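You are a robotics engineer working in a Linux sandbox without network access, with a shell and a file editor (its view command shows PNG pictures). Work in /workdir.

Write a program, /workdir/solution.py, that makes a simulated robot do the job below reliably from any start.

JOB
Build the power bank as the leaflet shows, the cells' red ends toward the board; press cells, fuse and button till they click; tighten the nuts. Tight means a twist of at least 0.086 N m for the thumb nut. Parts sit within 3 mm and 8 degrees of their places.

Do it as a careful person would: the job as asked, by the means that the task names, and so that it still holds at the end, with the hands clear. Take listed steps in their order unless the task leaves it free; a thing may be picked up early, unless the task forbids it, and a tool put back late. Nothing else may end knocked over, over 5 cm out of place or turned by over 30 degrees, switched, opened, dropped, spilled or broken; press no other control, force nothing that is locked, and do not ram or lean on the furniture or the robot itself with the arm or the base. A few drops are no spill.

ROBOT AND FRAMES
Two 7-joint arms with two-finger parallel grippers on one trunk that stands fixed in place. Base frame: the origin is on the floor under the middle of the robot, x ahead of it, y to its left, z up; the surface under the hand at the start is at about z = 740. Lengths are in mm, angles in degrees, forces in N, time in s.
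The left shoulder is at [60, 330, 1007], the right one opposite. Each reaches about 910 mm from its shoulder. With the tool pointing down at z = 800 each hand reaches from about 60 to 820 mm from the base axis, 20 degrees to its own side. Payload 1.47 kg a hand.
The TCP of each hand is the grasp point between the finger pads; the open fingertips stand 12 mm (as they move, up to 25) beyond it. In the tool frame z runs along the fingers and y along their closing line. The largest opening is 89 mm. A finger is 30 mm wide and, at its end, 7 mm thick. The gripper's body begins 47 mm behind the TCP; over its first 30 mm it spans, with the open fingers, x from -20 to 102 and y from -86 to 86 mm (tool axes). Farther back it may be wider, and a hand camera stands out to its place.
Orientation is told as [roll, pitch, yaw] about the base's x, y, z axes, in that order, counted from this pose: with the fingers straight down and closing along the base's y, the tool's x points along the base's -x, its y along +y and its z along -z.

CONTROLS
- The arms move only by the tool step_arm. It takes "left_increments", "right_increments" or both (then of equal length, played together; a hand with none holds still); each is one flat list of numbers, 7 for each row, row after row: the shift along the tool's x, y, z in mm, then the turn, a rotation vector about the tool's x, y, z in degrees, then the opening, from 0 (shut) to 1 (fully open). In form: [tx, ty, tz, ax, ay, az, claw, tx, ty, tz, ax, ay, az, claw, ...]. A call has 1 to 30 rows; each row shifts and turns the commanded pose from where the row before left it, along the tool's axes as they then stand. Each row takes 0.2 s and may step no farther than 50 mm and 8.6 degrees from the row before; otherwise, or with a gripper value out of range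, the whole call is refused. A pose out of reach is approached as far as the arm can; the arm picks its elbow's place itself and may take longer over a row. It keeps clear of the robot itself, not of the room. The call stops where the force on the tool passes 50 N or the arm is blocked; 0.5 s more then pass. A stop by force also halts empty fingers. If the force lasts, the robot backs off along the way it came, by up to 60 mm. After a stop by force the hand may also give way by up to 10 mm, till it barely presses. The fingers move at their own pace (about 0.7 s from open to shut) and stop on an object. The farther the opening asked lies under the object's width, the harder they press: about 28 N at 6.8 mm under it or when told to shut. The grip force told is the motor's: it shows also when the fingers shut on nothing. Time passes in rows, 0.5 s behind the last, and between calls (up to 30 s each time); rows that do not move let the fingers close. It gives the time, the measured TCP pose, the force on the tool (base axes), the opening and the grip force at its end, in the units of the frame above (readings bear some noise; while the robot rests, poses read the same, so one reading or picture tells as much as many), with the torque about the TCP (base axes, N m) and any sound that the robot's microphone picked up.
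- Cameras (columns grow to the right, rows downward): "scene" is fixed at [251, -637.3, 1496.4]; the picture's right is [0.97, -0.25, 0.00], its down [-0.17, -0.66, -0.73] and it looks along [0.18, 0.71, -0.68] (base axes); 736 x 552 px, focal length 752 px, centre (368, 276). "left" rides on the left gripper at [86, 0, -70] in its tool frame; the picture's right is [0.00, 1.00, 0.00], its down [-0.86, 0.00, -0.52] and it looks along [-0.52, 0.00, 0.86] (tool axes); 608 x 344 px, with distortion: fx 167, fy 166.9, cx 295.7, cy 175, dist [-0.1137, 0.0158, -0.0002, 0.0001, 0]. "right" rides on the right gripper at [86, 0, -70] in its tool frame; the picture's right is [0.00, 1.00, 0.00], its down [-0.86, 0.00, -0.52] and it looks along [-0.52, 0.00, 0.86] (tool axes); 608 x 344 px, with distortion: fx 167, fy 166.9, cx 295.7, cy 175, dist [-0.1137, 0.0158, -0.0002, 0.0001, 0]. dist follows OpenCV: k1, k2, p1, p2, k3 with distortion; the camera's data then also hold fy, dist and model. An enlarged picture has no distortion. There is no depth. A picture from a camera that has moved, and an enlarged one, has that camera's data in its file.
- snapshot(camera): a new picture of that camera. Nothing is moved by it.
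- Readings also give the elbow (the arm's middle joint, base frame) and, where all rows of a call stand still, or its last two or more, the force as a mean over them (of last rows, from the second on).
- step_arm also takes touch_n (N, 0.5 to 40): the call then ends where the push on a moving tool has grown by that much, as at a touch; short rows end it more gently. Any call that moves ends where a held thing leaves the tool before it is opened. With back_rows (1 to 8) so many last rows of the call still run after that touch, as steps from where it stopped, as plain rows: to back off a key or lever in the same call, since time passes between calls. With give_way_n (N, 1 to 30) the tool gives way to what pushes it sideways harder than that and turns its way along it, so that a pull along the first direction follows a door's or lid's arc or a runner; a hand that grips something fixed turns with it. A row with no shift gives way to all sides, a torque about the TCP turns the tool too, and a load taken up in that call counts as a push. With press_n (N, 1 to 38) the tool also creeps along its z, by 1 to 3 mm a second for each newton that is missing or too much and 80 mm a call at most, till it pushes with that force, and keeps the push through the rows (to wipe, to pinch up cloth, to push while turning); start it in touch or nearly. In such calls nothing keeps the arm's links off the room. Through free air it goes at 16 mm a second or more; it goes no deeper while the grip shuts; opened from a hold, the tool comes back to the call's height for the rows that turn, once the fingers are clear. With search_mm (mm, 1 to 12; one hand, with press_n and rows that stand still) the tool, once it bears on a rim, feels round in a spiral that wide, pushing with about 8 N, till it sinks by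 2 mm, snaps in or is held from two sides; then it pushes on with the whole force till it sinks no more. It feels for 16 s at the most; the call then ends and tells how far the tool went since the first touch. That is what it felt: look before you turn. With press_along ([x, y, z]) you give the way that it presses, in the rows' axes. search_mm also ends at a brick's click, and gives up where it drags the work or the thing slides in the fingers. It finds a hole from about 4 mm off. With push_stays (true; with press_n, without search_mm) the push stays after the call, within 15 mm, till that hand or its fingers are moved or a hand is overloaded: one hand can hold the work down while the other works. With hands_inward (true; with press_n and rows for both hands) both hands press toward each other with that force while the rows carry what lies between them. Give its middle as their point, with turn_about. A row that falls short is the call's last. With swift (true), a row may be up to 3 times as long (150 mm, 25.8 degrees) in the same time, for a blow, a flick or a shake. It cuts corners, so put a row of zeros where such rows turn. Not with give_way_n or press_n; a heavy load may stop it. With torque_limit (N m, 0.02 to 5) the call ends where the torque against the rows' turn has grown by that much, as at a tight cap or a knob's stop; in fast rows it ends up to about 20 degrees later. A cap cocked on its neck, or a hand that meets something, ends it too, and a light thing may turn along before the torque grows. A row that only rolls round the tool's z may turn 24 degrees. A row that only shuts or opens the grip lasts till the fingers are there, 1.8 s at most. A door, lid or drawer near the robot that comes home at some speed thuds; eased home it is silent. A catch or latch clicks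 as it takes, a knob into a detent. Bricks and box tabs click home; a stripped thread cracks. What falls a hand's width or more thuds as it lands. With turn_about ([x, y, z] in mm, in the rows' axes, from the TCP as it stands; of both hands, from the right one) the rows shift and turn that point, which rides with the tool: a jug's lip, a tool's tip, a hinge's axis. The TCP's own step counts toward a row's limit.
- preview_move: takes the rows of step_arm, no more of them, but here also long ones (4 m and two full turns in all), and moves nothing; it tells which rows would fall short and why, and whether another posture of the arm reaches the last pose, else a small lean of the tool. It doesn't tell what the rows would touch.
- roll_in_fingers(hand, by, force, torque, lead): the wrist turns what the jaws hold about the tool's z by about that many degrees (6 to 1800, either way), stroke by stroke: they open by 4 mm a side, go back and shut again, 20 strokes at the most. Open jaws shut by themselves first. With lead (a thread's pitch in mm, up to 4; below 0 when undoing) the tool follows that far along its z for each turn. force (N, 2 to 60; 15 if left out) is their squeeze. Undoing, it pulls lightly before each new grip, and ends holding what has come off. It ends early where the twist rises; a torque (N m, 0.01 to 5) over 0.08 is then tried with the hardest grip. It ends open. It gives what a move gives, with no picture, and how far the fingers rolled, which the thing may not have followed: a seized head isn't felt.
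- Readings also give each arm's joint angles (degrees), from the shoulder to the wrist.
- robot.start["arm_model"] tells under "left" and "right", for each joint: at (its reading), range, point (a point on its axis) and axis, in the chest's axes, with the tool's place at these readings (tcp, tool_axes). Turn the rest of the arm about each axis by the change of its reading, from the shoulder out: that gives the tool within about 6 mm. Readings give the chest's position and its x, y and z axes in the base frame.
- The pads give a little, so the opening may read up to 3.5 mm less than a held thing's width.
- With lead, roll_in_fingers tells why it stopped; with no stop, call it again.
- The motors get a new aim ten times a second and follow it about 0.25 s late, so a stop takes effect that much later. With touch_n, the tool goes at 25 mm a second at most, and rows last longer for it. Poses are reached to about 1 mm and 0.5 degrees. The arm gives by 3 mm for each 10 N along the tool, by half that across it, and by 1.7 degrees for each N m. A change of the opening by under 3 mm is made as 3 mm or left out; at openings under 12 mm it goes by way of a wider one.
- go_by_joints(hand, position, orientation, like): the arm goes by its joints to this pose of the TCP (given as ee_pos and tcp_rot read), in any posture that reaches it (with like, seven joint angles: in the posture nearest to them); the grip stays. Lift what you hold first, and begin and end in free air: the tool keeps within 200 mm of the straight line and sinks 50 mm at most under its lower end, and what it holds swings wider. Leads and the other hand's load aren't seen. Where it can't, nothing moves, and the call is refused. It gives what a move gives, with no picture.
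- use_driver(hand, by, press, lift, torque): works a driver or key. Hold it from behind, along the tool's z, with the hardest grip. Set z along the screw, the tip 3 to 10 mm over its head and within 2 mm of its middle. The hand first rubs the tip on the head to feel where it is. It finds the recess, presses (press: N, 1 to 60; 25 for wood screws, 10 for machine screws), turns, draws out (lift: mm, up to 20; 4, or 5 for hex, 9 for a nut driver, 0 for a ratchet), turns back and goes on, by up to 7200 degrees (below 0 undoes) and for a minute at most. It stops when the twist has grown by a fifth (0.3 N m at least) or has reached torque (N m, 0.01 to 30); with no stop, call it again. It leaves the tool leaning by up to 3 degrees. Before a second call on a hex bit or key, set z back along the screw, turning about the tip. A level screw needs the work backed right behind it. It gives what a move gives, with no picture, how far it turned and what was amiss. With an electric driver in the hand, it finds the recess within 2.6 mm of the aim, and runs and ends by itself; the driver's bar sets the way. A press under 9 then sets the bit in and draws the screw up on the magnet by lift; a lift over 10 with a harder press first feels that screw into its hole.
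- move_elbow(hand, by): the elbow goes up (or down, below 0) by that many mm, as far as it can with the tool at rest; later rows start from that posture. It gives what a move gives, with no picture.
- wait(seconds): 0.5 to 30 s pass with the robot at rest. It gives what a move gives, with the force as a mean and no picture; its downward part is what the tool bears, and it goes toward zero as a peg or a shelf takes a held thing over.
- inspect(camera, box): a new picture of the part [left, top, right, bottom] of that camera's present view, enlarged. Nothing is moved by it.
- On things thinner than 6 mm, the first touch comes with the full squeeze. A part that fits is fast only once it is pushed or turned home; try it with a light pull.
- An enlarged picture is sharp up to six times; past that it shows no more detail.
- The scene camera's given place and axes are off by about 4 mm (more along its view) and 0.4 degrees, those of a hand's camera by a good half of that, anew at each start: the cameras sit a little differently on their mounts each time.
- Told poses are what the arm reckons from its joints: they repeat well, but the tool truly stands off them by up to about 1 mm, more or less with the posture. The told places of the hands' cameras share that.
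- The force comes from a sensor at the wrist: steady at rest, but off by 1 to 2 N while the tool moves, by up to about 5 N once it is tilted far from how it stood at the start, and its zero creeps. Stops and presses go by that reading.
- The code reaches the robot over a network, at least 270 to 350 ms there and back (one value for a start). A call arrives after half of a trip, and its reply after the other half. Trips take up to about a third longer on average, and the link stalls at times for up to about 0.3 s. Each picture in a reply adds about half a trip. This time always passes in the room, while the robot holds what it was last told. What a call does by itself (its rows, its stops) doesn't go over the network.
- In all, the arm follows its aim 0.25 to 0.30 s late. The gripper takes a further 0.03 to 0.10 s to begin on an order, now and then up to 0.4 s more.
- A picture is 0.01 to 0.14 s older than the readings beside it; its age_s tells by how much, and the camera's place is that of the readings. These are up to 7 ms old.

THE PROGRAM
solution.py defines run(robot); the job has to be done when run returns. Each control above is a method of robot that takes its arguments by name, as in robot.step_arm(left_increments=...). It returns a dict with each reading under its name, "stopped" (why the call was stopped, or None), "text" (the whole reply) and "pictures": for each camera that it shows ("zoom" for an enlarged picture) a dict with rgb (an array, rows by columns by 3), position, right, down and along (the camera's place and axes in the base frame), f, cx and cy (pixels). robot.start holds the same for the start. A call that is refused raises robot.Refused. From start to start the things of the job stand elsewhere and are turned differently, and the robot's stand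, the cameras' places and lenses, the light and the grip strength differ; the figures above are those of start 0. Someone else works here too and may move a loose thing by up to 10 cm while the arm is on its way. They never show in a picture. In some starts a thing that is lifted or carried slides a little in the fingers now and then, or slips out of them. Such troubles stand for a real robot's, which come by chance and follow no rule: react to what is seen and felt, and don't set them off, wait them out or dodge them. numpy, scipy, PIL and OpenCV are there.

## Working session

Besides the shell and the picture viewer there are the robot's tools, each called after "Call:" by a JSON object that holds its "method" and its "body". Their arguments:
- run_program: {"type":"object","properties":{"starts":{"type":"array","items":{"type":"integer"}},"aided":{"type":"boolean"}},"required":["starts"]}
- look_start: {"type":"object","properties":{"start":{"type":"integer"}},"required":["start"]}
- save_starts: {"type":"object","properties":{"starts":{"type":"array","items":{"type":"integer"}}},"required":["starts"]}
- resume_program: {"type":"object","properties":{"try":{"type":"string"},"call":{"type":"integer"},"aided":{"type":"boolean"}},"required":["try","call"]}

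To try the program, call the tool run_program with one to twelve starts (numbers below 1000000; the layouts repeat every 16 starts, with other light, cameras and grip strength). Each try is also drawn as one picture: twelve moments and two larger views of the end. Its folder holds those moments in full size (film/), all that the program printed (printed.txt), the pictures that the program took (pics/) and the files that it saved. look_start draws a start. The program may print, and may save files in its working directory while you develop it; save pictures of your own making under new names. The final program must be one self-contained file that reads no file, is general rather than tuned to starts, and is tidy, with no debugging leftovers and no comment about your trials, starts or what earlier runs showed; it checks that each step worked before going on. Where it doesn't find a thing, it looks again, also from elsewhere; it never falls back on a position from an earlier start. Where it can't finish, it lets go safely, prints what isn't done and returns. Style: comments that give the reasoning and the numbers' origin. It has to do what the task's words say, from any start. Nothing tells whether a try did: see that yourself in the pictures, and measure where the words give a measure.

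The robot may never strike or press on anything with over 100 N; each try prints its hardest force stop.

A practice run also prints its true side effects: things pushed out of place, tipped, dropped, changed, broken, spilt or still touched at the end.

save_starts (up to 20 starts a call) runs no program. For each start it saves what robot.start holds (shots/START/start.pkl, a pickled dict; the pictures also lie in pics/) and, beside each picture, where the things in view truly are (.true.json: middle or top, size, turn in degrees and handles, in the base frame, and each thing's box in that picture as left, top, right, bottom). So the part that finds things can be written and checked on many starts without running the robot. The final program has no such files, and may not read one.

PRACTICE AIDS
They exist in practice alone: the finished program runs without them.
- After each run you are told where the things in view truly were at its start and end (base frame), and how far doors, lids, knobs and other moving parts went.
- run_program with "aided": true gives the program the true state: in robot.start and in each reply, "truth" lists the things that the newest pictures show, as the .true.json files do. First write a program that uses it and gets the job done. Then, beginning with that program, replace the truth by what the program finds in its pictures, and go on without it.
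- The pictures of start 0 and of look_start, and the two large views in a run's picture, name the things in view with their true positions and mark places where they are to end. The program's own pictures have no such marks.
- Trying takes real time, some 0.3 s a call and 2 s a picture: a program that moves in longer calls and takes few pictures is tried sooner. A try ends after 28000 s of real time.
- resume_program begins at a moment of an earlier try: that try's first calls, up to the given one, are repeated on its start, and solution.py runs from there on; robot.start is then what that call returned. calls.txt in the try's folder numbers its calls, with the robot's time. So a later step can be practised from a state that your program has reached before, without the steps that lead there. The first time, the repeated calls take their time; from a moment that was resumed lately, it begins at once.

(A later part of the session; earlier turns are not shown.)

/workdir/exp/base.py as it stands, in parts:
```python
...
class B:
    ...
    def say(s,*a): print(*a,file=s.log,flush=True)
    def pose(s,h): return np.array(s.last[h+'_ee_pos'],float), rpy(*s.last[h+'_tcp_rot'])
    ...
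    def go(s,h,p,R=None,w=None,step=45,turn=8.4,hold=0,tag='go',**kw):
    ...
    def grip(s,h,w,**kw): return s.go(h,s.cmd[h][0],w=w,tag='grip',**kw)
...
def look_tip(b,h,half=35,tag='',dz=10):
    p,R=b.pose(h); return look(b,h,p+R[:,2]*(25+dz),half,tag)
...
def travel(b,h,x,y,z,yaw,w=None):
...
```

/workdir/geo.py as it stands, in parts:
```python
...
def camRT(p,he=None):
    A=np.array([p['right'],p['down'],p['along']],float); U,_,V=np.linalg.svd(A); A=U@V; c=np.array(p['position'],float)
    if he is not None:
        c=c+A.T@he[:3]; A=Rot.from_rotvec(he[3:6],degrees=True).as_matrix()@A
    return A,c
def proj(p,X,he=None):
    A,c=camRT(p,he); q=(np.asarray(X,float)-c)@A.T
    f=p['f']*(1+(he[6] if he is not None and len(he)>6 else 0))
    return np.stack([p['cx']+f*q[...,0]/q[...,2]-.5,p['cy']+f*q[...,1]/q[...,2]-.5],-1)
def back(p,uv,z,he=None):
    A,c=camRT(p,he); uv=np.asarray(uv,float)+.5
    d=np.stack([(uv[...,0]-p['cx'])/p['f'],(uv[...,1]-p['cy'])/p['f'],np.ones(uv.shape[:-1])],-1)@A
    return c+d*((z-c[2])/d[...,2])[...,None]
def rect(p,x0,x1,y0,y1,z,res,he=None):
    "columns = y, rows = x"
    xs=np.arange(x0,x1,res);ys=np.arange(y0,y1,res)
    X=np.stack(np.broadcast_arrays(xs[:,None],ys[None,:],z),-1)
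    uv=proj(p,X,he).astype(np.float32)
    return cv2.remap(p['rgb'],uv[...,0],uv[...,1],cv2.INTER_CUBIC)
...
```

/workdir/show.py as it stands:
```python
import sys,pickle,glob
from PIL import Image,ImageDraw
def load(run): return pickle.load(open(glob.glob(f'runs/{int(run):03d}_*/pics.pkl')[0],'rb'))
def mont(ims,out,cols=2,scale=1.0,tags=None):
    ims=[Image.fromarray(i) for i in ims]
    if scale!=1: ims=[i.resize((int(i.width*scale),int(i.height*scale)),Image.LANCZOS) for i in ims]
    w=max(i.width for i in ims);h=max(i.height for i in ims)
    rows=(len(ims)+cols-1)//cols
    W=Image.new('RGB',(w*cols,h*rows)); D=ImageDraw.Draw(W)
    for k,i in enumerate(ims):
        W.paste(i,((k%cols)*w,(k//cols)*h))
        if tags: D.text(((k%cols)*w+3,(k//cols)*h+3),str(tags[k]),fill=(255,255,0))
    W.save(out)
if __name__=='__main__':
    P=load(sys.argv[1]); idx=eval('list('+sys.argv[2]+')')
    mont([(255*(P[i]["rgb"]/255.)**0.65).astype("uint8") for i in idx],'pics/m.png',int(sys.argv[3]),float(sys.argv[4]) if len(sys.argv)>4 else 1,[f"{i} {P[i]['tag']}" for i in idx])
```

```bash
cd /workdir && python - <<'E'
import re
s=open('show.py').read()
s=s.replace("def load(run): return pickle.load(open(glob.glob(f'runs/{int(run):03d}_*/pics.pkl')[0],'rb'))",
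"""def rdir(run):
    a=str(run).split(':'); return glob.glob(f'runs/{int(a[0]):03d}_start'+(a[1] if len(a)>1 else '*'))[0]
def load(run): return pickle.load(open(rdir(run)+'/pics.pkl','rb'))""")
open('show.py','w').write(s)
E
python show.py 10:1 "range(0,14)" 3 0.9; cat runs/010_start1/log.txt | cut -c1-220 | head -40
```

```text
t1.8 both [399.5, 170.2, 1030.1] [0.0, 0.0, 0.0] F [0.1, -0.1, -0.2] w 88.8 0.1 
[399.7, -169.3, 1029.5] [57.0, -22.8, -26.8, 126.4, -10.5, 74.5, -145.2] [-55.9, -50.5, 56.7, 123.4, 40.1, 90.2, 168.3]
t5.1 both [629.7, 170.0, 1028.9] [0.0, 0.1, 0.0] F [0.3, 0.0, -0.4] w 88.8 0.0 
[630.0, -169.9, 1029.6] [41.1, 27.3, -35.5, 75.2, 15.6, 82.4, -173.4] [-119.0, -47.1, 101.1, 72.6, 46.1, 94.0, 171.1]
t10.2 travel [329.5, 419.4, 999.5] [0.1, -0.1, 120.3] F [0.0, 0.0, -0.1] w 88.8 0.1 
   joints [44.5, -59.2, -43.0, 142.1, -35.9, 89.0, -40.0] [-81.2, 518.0, 1190.0]
t15.2 travel [557.0, -94.8, 839.6] [-0.1, 0.0, -20.2] F [0.0, 0.4, 0.1] w 88.8 0.1 
   joints [-129.0, -26.6, 151.4, 107.2, 16.1, 50.3, -145.3] [188.0, -212.2, 1248.2]
t16.5 go [557.3, -95.0, 830.1] [-0.1, 0.0, -20.2] F [0.3, -0.1, 0.0] w 88.8 0.1 
t19.1 travel [563.9, -76.3, 910.7] [0.1, 0.2, -110.1] F [0.3, 0.2, -0.4] w 88.8 0.1 
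   joints [-113.3, -28.5, 132.0, 98.8, 23.6, 63.1, -58.6] [163.1, -189.1, 1247.9]
t20.4 go [564.2, -76.1, 900.4] [0.0, 0.2, -110.0] F [-0.1, 0.1, 0.0] w 88.8 0.2 
t23.1 travel [557.0, -95.2, 840.1] [-0.1, 0.2, 160.1] F [0.1, 0.2, -0.5] w 88.8 0.2 
   joints [-103.9, -40.8, 119.5, 105.5, 41.5, 59.0, 18.4] [154.8, -136.1, 1211.9]
t24.4 go [557.1, -94.2, 830.6] [-0.1, 0.1, 160.2] F [0.0, 0.2, 0.0] w 88.8 0.1 
t27.0 travel [553.5, -114.3, 910.3] [-0.2, -0.1, 79.9] F [0.5, 1.0, 0.1] w 88.8 0.1 
   joints [-94.8, -45.4, 100.8, 103.3, 47.0, 72.9, 93.1] [130.1, -119.9, 1206.2]
t28.3 go [553.7, -114.4, 900.1] [-0.1, 0.0, 79.9] F [0.0, 0.4, -0.1] w 88.8 0.0 
t30.4 go [553.6, -114.9, 860.4] [-0.1, 0.0, 79.9] F [0.1, 0.0, 0.1] w 88.8 0.1 
t34.2 travel [467.7, -259.3, 850.0] [0.1, 0.1, -119.9] F [-0.1, 0.4, 0.0] w 88.8 0.0 
   joints [-98.6, 0.9, 108.5, 138.5, -1.3, 41.7, -49.3] [111.1, -326.0, 1300.0]
t35.3 go [468.7, -259.1, 830.6] [0.1, 0.0, -119.9] F [0.1, 0.3, -0.4] w 88.8 0.1 
t37.7 go [467.9, -259.6, 859.8] [0.1, 0.1, -119.9] F [0.0, 0.2, -0.2] w 88.8 0.0 
t39.2 travel [354.3, -194.0, 850.0] [0.4, 0.2, -119.9] F [0.1, 0.4, -0.4] w 88.8 0.0 
   joints [-110.5, 24.3, 133.4, 155.0, -25.4, 44.7, -15.9] [65.0, -425.0, 1288.8]
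t40.3 go [354.7, -194.0, 829.7] [0.1, 0.0, -119.9] F [0.1, 0.2, 0.0] w 88.8 0.0 
t42.0 go [354.7, -194.1, 859.5] [0.2, 0.2, -119.9] F [0.1, -0.1, -0.3] w 88.8 0.0 
t46.0 travel [747.4, -257.3, 851.8] [0.0, 0.0, -90.0] F [0.0, 0.2, -0.3] w 88.8 0.1 
   joints [-152.7, -61.4, 134.1, 54.3, 40.2, 77.4, -99.4] [321.1, -238.0, 1114.9]
t47.2 go [746.7, -258.1, 830.8] [0.0, 0.0, -90.1] F [0.0, 0.1, 0.0] w 88.8 0.1 
t48.9 go [746.5, -257.4, 860.2] [0.0, 0.0, -90.1] F [-0.1, 0.6, -0.5] w 88.8 0.1 
t52.6 travel [489.7, -55.0, 851.4] [0.0, 0.0, -119.7] F [-0.1, 0.4, -0.2] w 88.8 0.0 
   joints [-90.7, -31.2, 117.4, 115.3, 34.5, 54.5, -51.5] [109.0, -157.9, 1245.0]
t53.6 go [490.4, -55.6, 830.4] [0.0, 0.0, -119.7] F [-0.2, 0.5, -0.2] w 88.8 0.0 
t55.3 go [489.9, -54.4, 860.9] [0.1, 0.1, -119.7] F [0.2, 0.2, -0.3] w 88.8 0.1 
t57.0 travel [630.2, -90.8, 850.7] [-0.1, -0.1, -119.6] F [0.1, 0.8, 0.1] w 88.8 0.0 
   joints [-119.8, -48.8, 126.5, 84.9, 41.0, 67.4, -60.4] [216.1, -142.0, 1176.0]
t58.1 go [630.6, -91.8, 831.4] [0.1, 0.1, -119.7] F [0.1, 0.5, -0.1] w 88.8 0.1 
t59.9 go [629.7, -91.4, 861.3] [0.1, 0.1, -119.7] F [-0.2, 0.1, -0.1] w 88.8 0.1 
t62.0 travel [549.7, -304.0, 850.0] [0.0, 0.2, -119.6] F [0.1, 0.6, 0.2] w 88.8 0.0 
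```

View /workdir/pics/m.png

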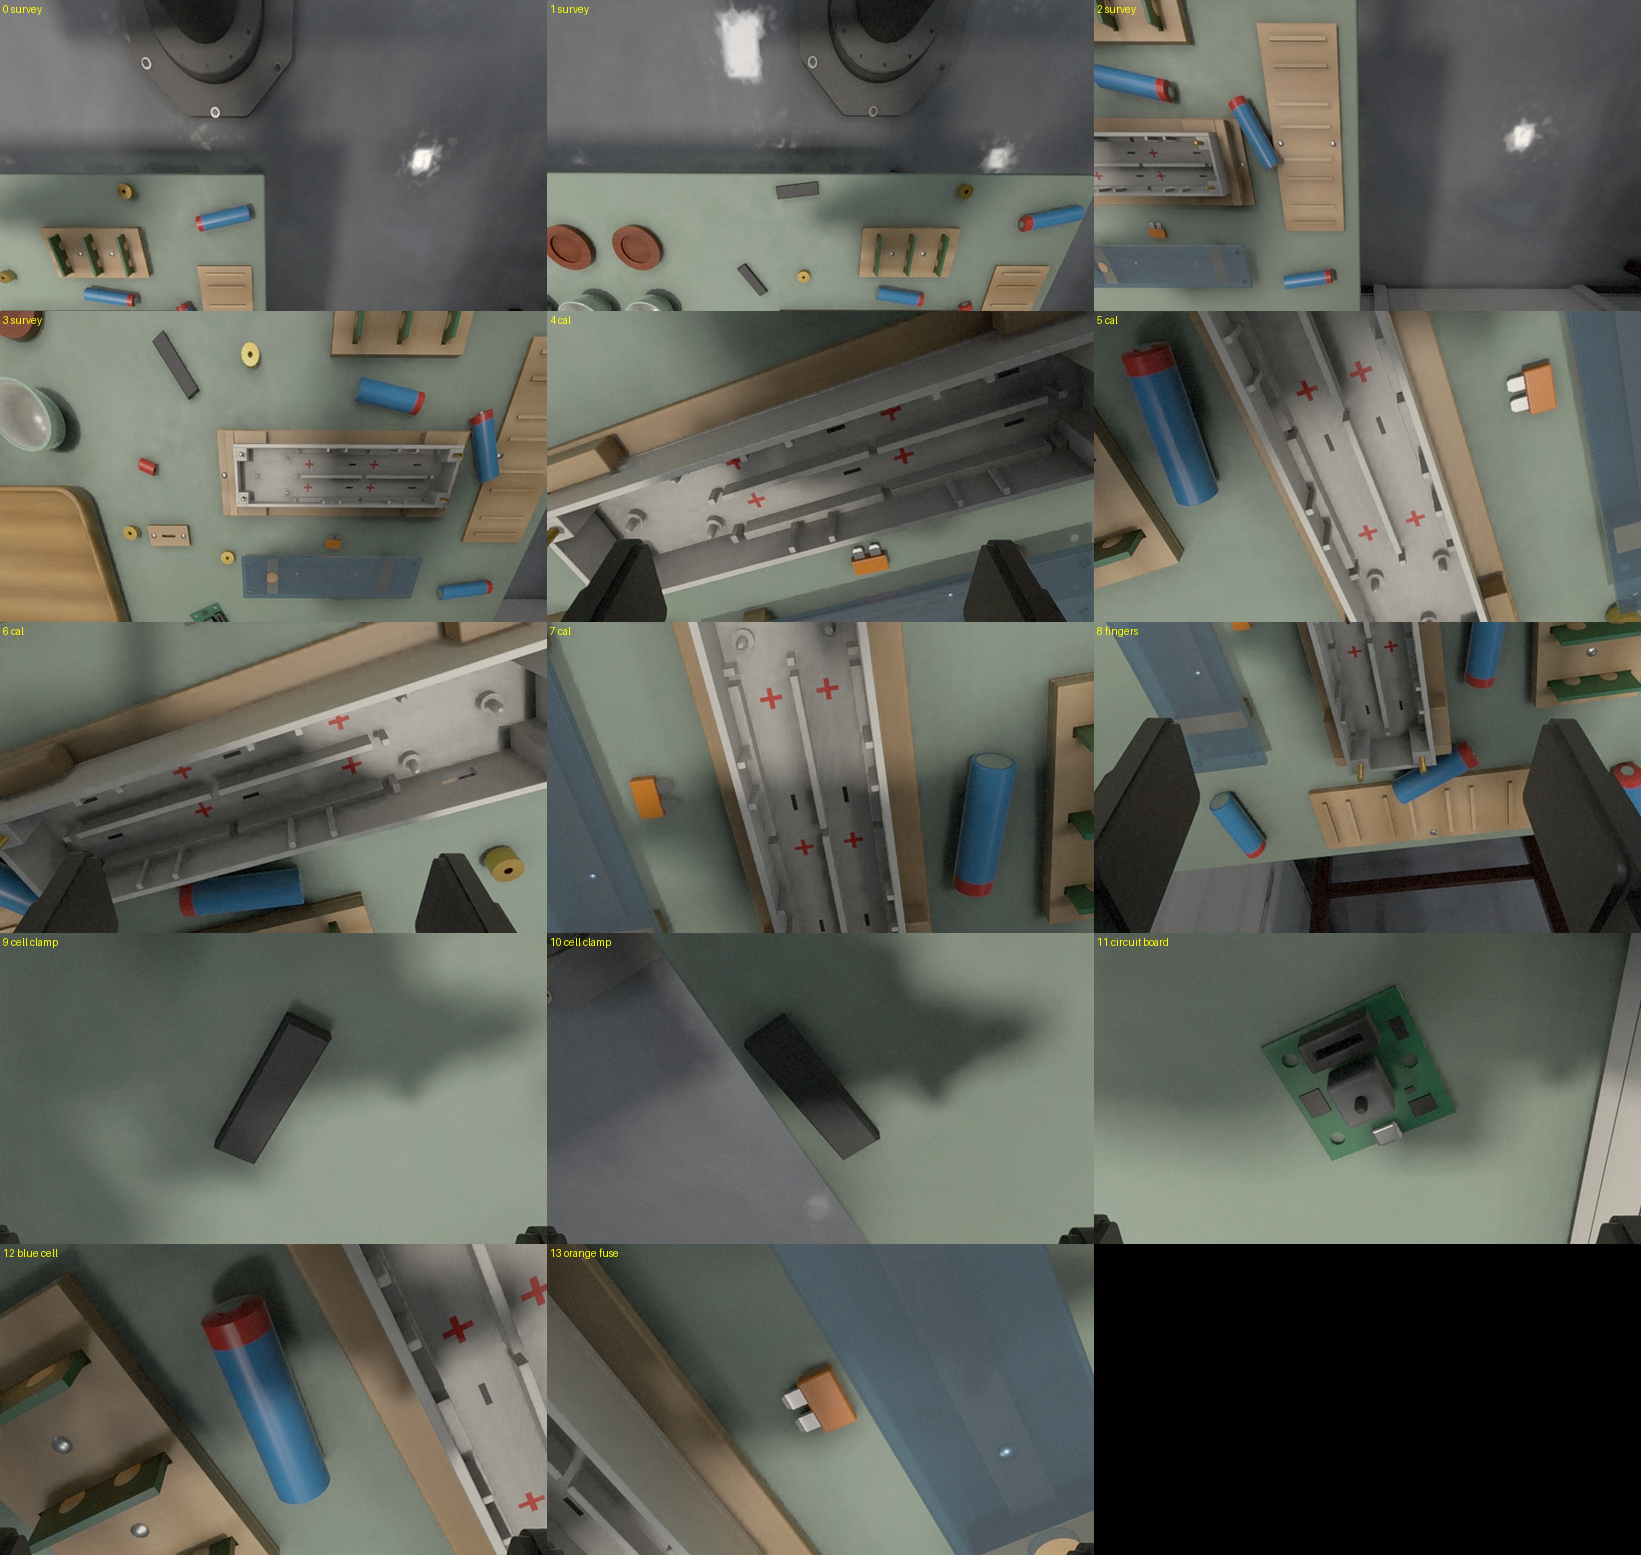

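```bash
cd /workdir && cat > t3.py <<'E'
from geo import *
import json
from show import rdir
ims=[]
for s in (1,6,12,15):
    P=load(f'10:{s}'); T=json.load(open(rdir(f'10:{s}')+'/truth.json'))
    cov=[t for t in T if t['name']=='clear cover'][0]['centre']; CX,CY=cov[0]-115.5,cov[1]
    xs=np.arange(CX-260,CX+300,1.);ys=np.arange(CY-500,CY+300,1.)
    X=np.stack(np.broadcast_arrays(xs[:,None],ys[None,:],745.),-1)
    best=np.full(X.shape[:2],1e9);out=np.zeros(X.shape,np.uint8)
    for p in P[:4]:
        uv=proj(p,X).astype(np.float32); ok=(uv[...,0]>0)&(uv[...,0]<607)&(uv[...,1]>0)&(uv[...,1]<p['rgb'].shape[0]-1)
        d=np.linalg.norm(X-p['position'],axis=-1); d[~ok]=1e9
        im=cv2.remap(p['rgb'],uv[...,0],uv[...,1],cv2.INTER_CUBIC); m=d<best; out[m]=im[m]; best[m]=d[m]
    ims.append(out); print(s,CX,CY,P[0]['f'],P[0]['cx'],P[0]['cy'],P[0]['along'],P[0]['position'],P[0]['rgb'].shape)
mont(ims,'pics/m.png',2)
E
python t3.py
```

```text
1 557.5 -95.0 309.4 303.3 352.9 [ 5.17e-01  8.00e-04 -8.56e-01] [ 314.3  169.8 1100.7] (346, 608, 3)
6 557.5 5.0 309.4 303.3 352.9 [ 0.5173  0.0018 -0.8559] [ 314.2  169.6 1100.3] (346, 608, 3)
12 407.5 5.0 309.4 303.3 352.9 [ 5.17e-01 -8.00e-04 -8.56e-01] [ 314.4  169.2 1100. ] (346, 608, 3)
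15 407.5 105.0 309.4 303.3 352.9 [ 5.175e-01 -7.000e-04 -8.557e-01] [ 314.   169.6 1101. ] (346, 608, 3)
```

View /workdir/pics/m.png

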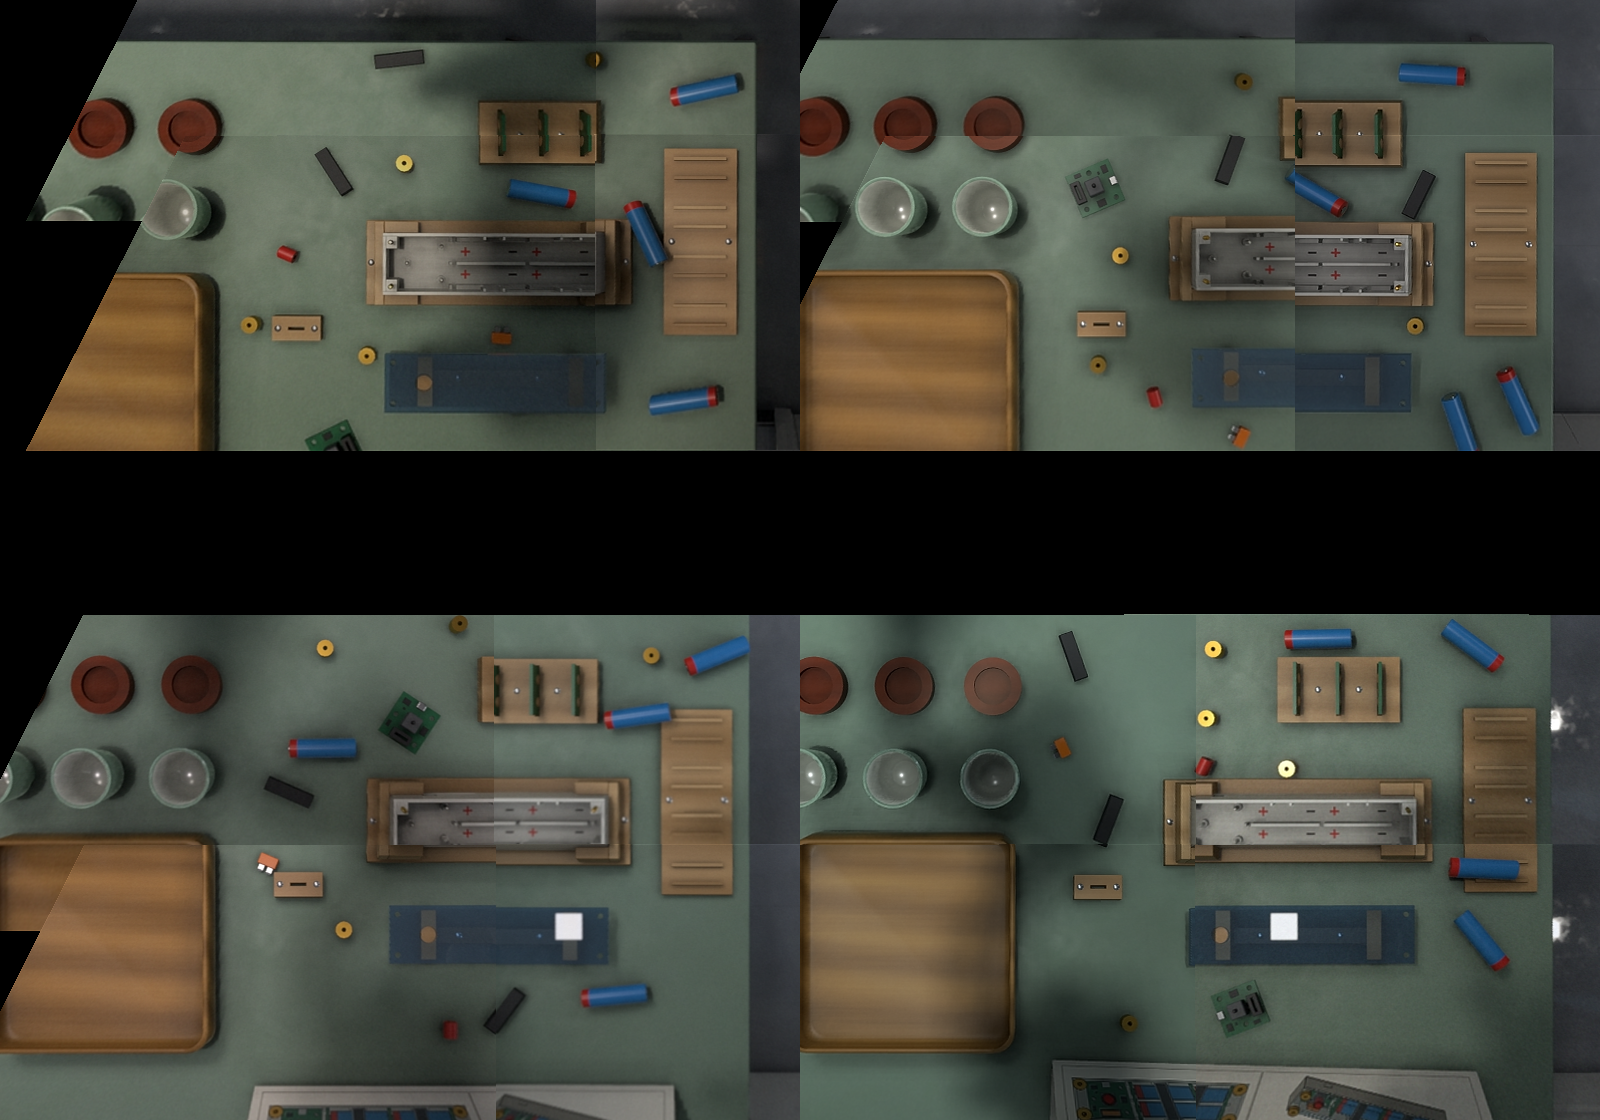

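View /workdir/shots/1/pics/000_scene.png

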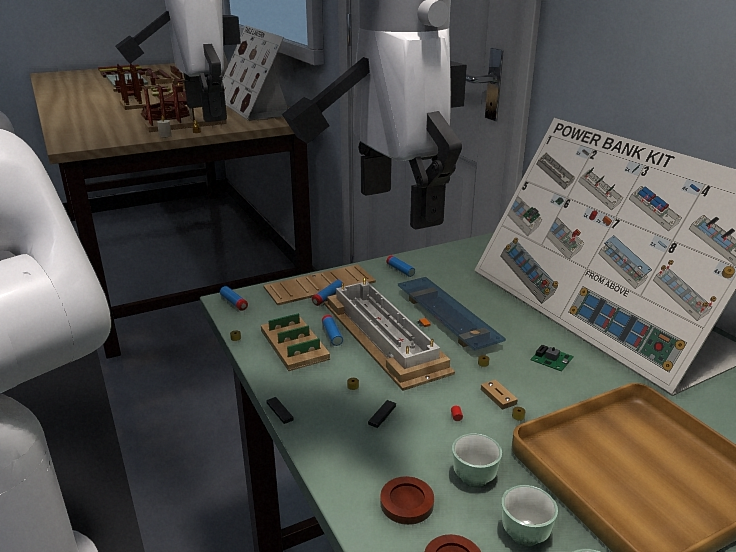

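```bash
cd /workdir && cat > t4.py <<'E'
from geo import *
import json
s=pickle.load(open('shots/1/start.pkl','rb')); p=s['pictures']['scene']
a=back(p,[474,270],740.);b=back(p,[672,392],740.);print(a-[557.5,-95,0],b-[557.5,-95,0])
e=(b-a)/np.linalg.norm(b-a)
A,c=camRT(p); d=np.array([(555.5-p['cx'])/p['f'],(119.5-p['cy'])/p['f'],1])@A
t=((a-c)@e)/(d@e); q=c+t*d; print(q-a,np.linalg.norm(q-a))
# all true part places relative to case
import glob
from collections import defaultdict
D=defaultdict(list)
for k in range(16):
    T={}
    for f in glob.glob(f'shots/{k}/pics/*.true.json'):
        for t in json.load(open(f))['things']: T[(t['name'],tuple(t['centre']))]=t
    cov=[t for t in T.values() if t['name']=='clear cover'][0]['centre']; CX,CY=cov[0]-115.5,cov[1]
    for t in T.values(): D[t['name']].append((k,t['centre'][0]-CX,t['centre'][1]-CY,t['centre'][2]-740,t['yaw'],t['tilt'],t['centre'][0],t['centre'][1]))
    print(k,CX,CY,end=' | ')
print()
for n,v in D.items():
    v=np.array(v); print(n,len(v),v.min(0)[1:],v.max(0)[1:])
import matplotlib; matplotlib.use('Agg'); import matplotlib.pyplot as plt
from show import rdir
P=load('10:6');CX,CY=557.5,5
im=rect(P[3],CX-260,CX+300,CY-500,CY+300,745.,1.)
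plt.figure(figsize=(14,10)); plt.imshow(im,extent=(-500,300,300,-260))
col={'cell clamp':'k','circuit board':'g','blue cell':'b','orange fuse':'orange','red button cap':'r','thumb nut':'y'}
L={'cell clamp':(24,90),'circuit board':(22,0),'blue cell':(32,0),'orange fuse':(9,0),'red button cap':(4,0),'thumb nut':(1,0)}
for n,c in col.items():
    for k,x,y,z,yaw,tilt,*_ in D[n]:
        a=np.radians(yaw+L[n][1]); l=L[n][0]; plt.plot([y-l*np.sin(a),y+l*np.sin(a)],[x-l*np.cos(a),x+l*np.cos(a)],c=c,lw=4); plt.text(y,x,str(k),color='w',size=8)
plt.savefig('pics/m.png',bbox_inches='tight')
E
python t4.py
```

```text
[265.47310003 132.15836091 740.        ] [ 287.73211643 -292.93805219  740.        ]
[156.83453728   8.21221358 261.53538986] 305.0660136553101
0 407.5 55.0 | 1 557.5 -95.0 | 2 507.5 5.0 | 3 407.5 -45.0 | 4 407.5 -45.0 | 5 407.5 55.0 | 6 557.5 5.0 | 7 557.5 5.0 | 8 457.5 -45.0 | 9 457.5 55.0 | 10 507.5 5.0 | 11 457.5 105.0 | 12 407.5 5.0 | 13 557.5 -45.0 | 14 457.5 55.0 | 15 407.5 105.0 | 
contact plate 48 [-129.5    0.    15.   -90.     0.   278.   -95. ] [-129.5   80.    15.   -90.     0.   428.   185. ]
cell clamp 32 [-202.5 -224.     4.  -167.     0.   224.  -260. ] [214.5 213.    4.  172.    0.  659.  249. ]
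circuit board 16 [-146.5 -229.    10.  -157.     0.   311.  -274. ] [204.5 -61.   10.  132.    0.  747.   44. ]
clear cover 16 [115.5   0.   16.  -90.    0.  523.  -95. ] [115.5   0.   16.  -90.    0.  673.  105. ]
blue cell 64 [-198.5 -191.     9.  -179.     0.   224.  -236. ] [202.5 243.   14.  180.  162.  755.  330. ]
orange fuse 16 [-182.5 -238.     3.  -177.    90.   298.  -269. ] [201.5  21.    5.  154.  107.  736.   53. ]
red button cap 16 [-200.5 -236.     6.  -113.    90.   257.  -305. ] [209.5  52.    7.  179.   90.  744.   64. ]
thumb nut 48 [-202.5 -251.     5.  -178.     0.   214.  -340. ] [207.5 154.    5.  172.    0.  693.  177. ]Traceback (most recent call last):
  File "/workdir/t4.py", line 22, in <module>
    import matplotlib; matplotlib.use('Agg'); import matplotlib.pyplot as plt
    ^^^^^^^^^^^^^^^^^
ModuleNotFoundError: No module named 'matplotlib'
```

```bash
cd /workdir && cat > exp/e8.py <<'E'
def things(b):
    r=b.r.snapshot(camera='scene'); return r['truth']
def near(T,name,p):
    c=[t for t in T if t['name']==name]
    return min(c,key=lambda t:np.linalg.norm(np.array(t['centre'])-p)) if c else None
def run(robot):
    b=B(robot); truth=list({(t['name'],tuple(t['centre'])):t for t in robot.start['truth']}.values())
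    cov=[t for t in truth if t['name']=='clear cover'][0]['centre']; CX,CY=cov[0]-115.5,cov[1]
    park={'left':[330,420,1000],'right':[330,-420,1000]}
    travel(b,'left',*park['left'],120); travel(b,'right',*park['right'],-120)
    cur=None
    todo=[t for t in truth if t['name']=='contact plate'][:2]+[t for t in truth if t['name']=='blue cell' and t['tilt']==0]+[t for t in truth if t['name']=='thumb nut']
    todo.sort(key=lambda t:t['centre'][1]>0)
    for t in todo:
        x,y,z=t['centre']; h='left' if y>0 else 'right'
        if x>CX+170: continue
        if cur and cur!=h: b.z(cur,900); travel(b,cur,*park[cur],-120 if cur=='right' else 120)
        cur=h; sg=1 if h=='right' else -1
        hd=np.degrees(np.arctan2(y+330*sg,x-60))
        yaw={'contact plate':0,'blue cell':t['yaw'],'thumb nut':0}[t['name']]
        yaw=min((yaw,yaw+180),key=lambda a:abs((a-hd)%360-180))
        w,tip={'contact plate':(20,19),'blue cell':(30,7.5),'thumb nut':(26,4)}[t['name']]
        travel(b,h,x,y,830,yaw,w=w); b.z(h,795,hold=1)
        n=near(things(b),t['name'],t['centre'])
        if np.linalg.norm(np.array(n['centre'])-t['centre'])>2: b.say('@@ MOVED',t,n); print('moved',t['name'],t['centre'],n['centre']); b.z(h,840); continue
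        r=b.z(h,740+tip+25,step=4,touch_n=3)
        if r['stopped']: b.say('@@ blocked'); b.z(h,840); continue
        b.grip(h,0); p0=b.pose(h)[0]; rel0=np.array(t['centre'])-p0
        b.z(h,830); look_tip(b,h,30,'lift '+t['name'])
        b.go(h,[CX,CY,830]); b.go(h,[x,y,830],hold=1); look_tip(b,h,30,'back '+t['name'])
        n=near(things(b),t['name'],b.pose(h)[0]+rel0); d=np.array(n['centre'])-b.pose(h)[0]-rel0
        b.say('@@',t['name'],d.round(1),t['yaw'],n['yaw'],n['tilt']); print(t['name'][:6],d.round(0),n['yaw']-t['yaw'],n['tilt'],b.last[h+'_gripper_width'])
        b.z(h,p0[2]+15); b.z(h,p0[2]+.5,step=4,touch_n=3); b.grip(h,w); b.z(h,840)
E
cat exp/base.py exp/e8.py > solution.py
```

```text
(no output)
```

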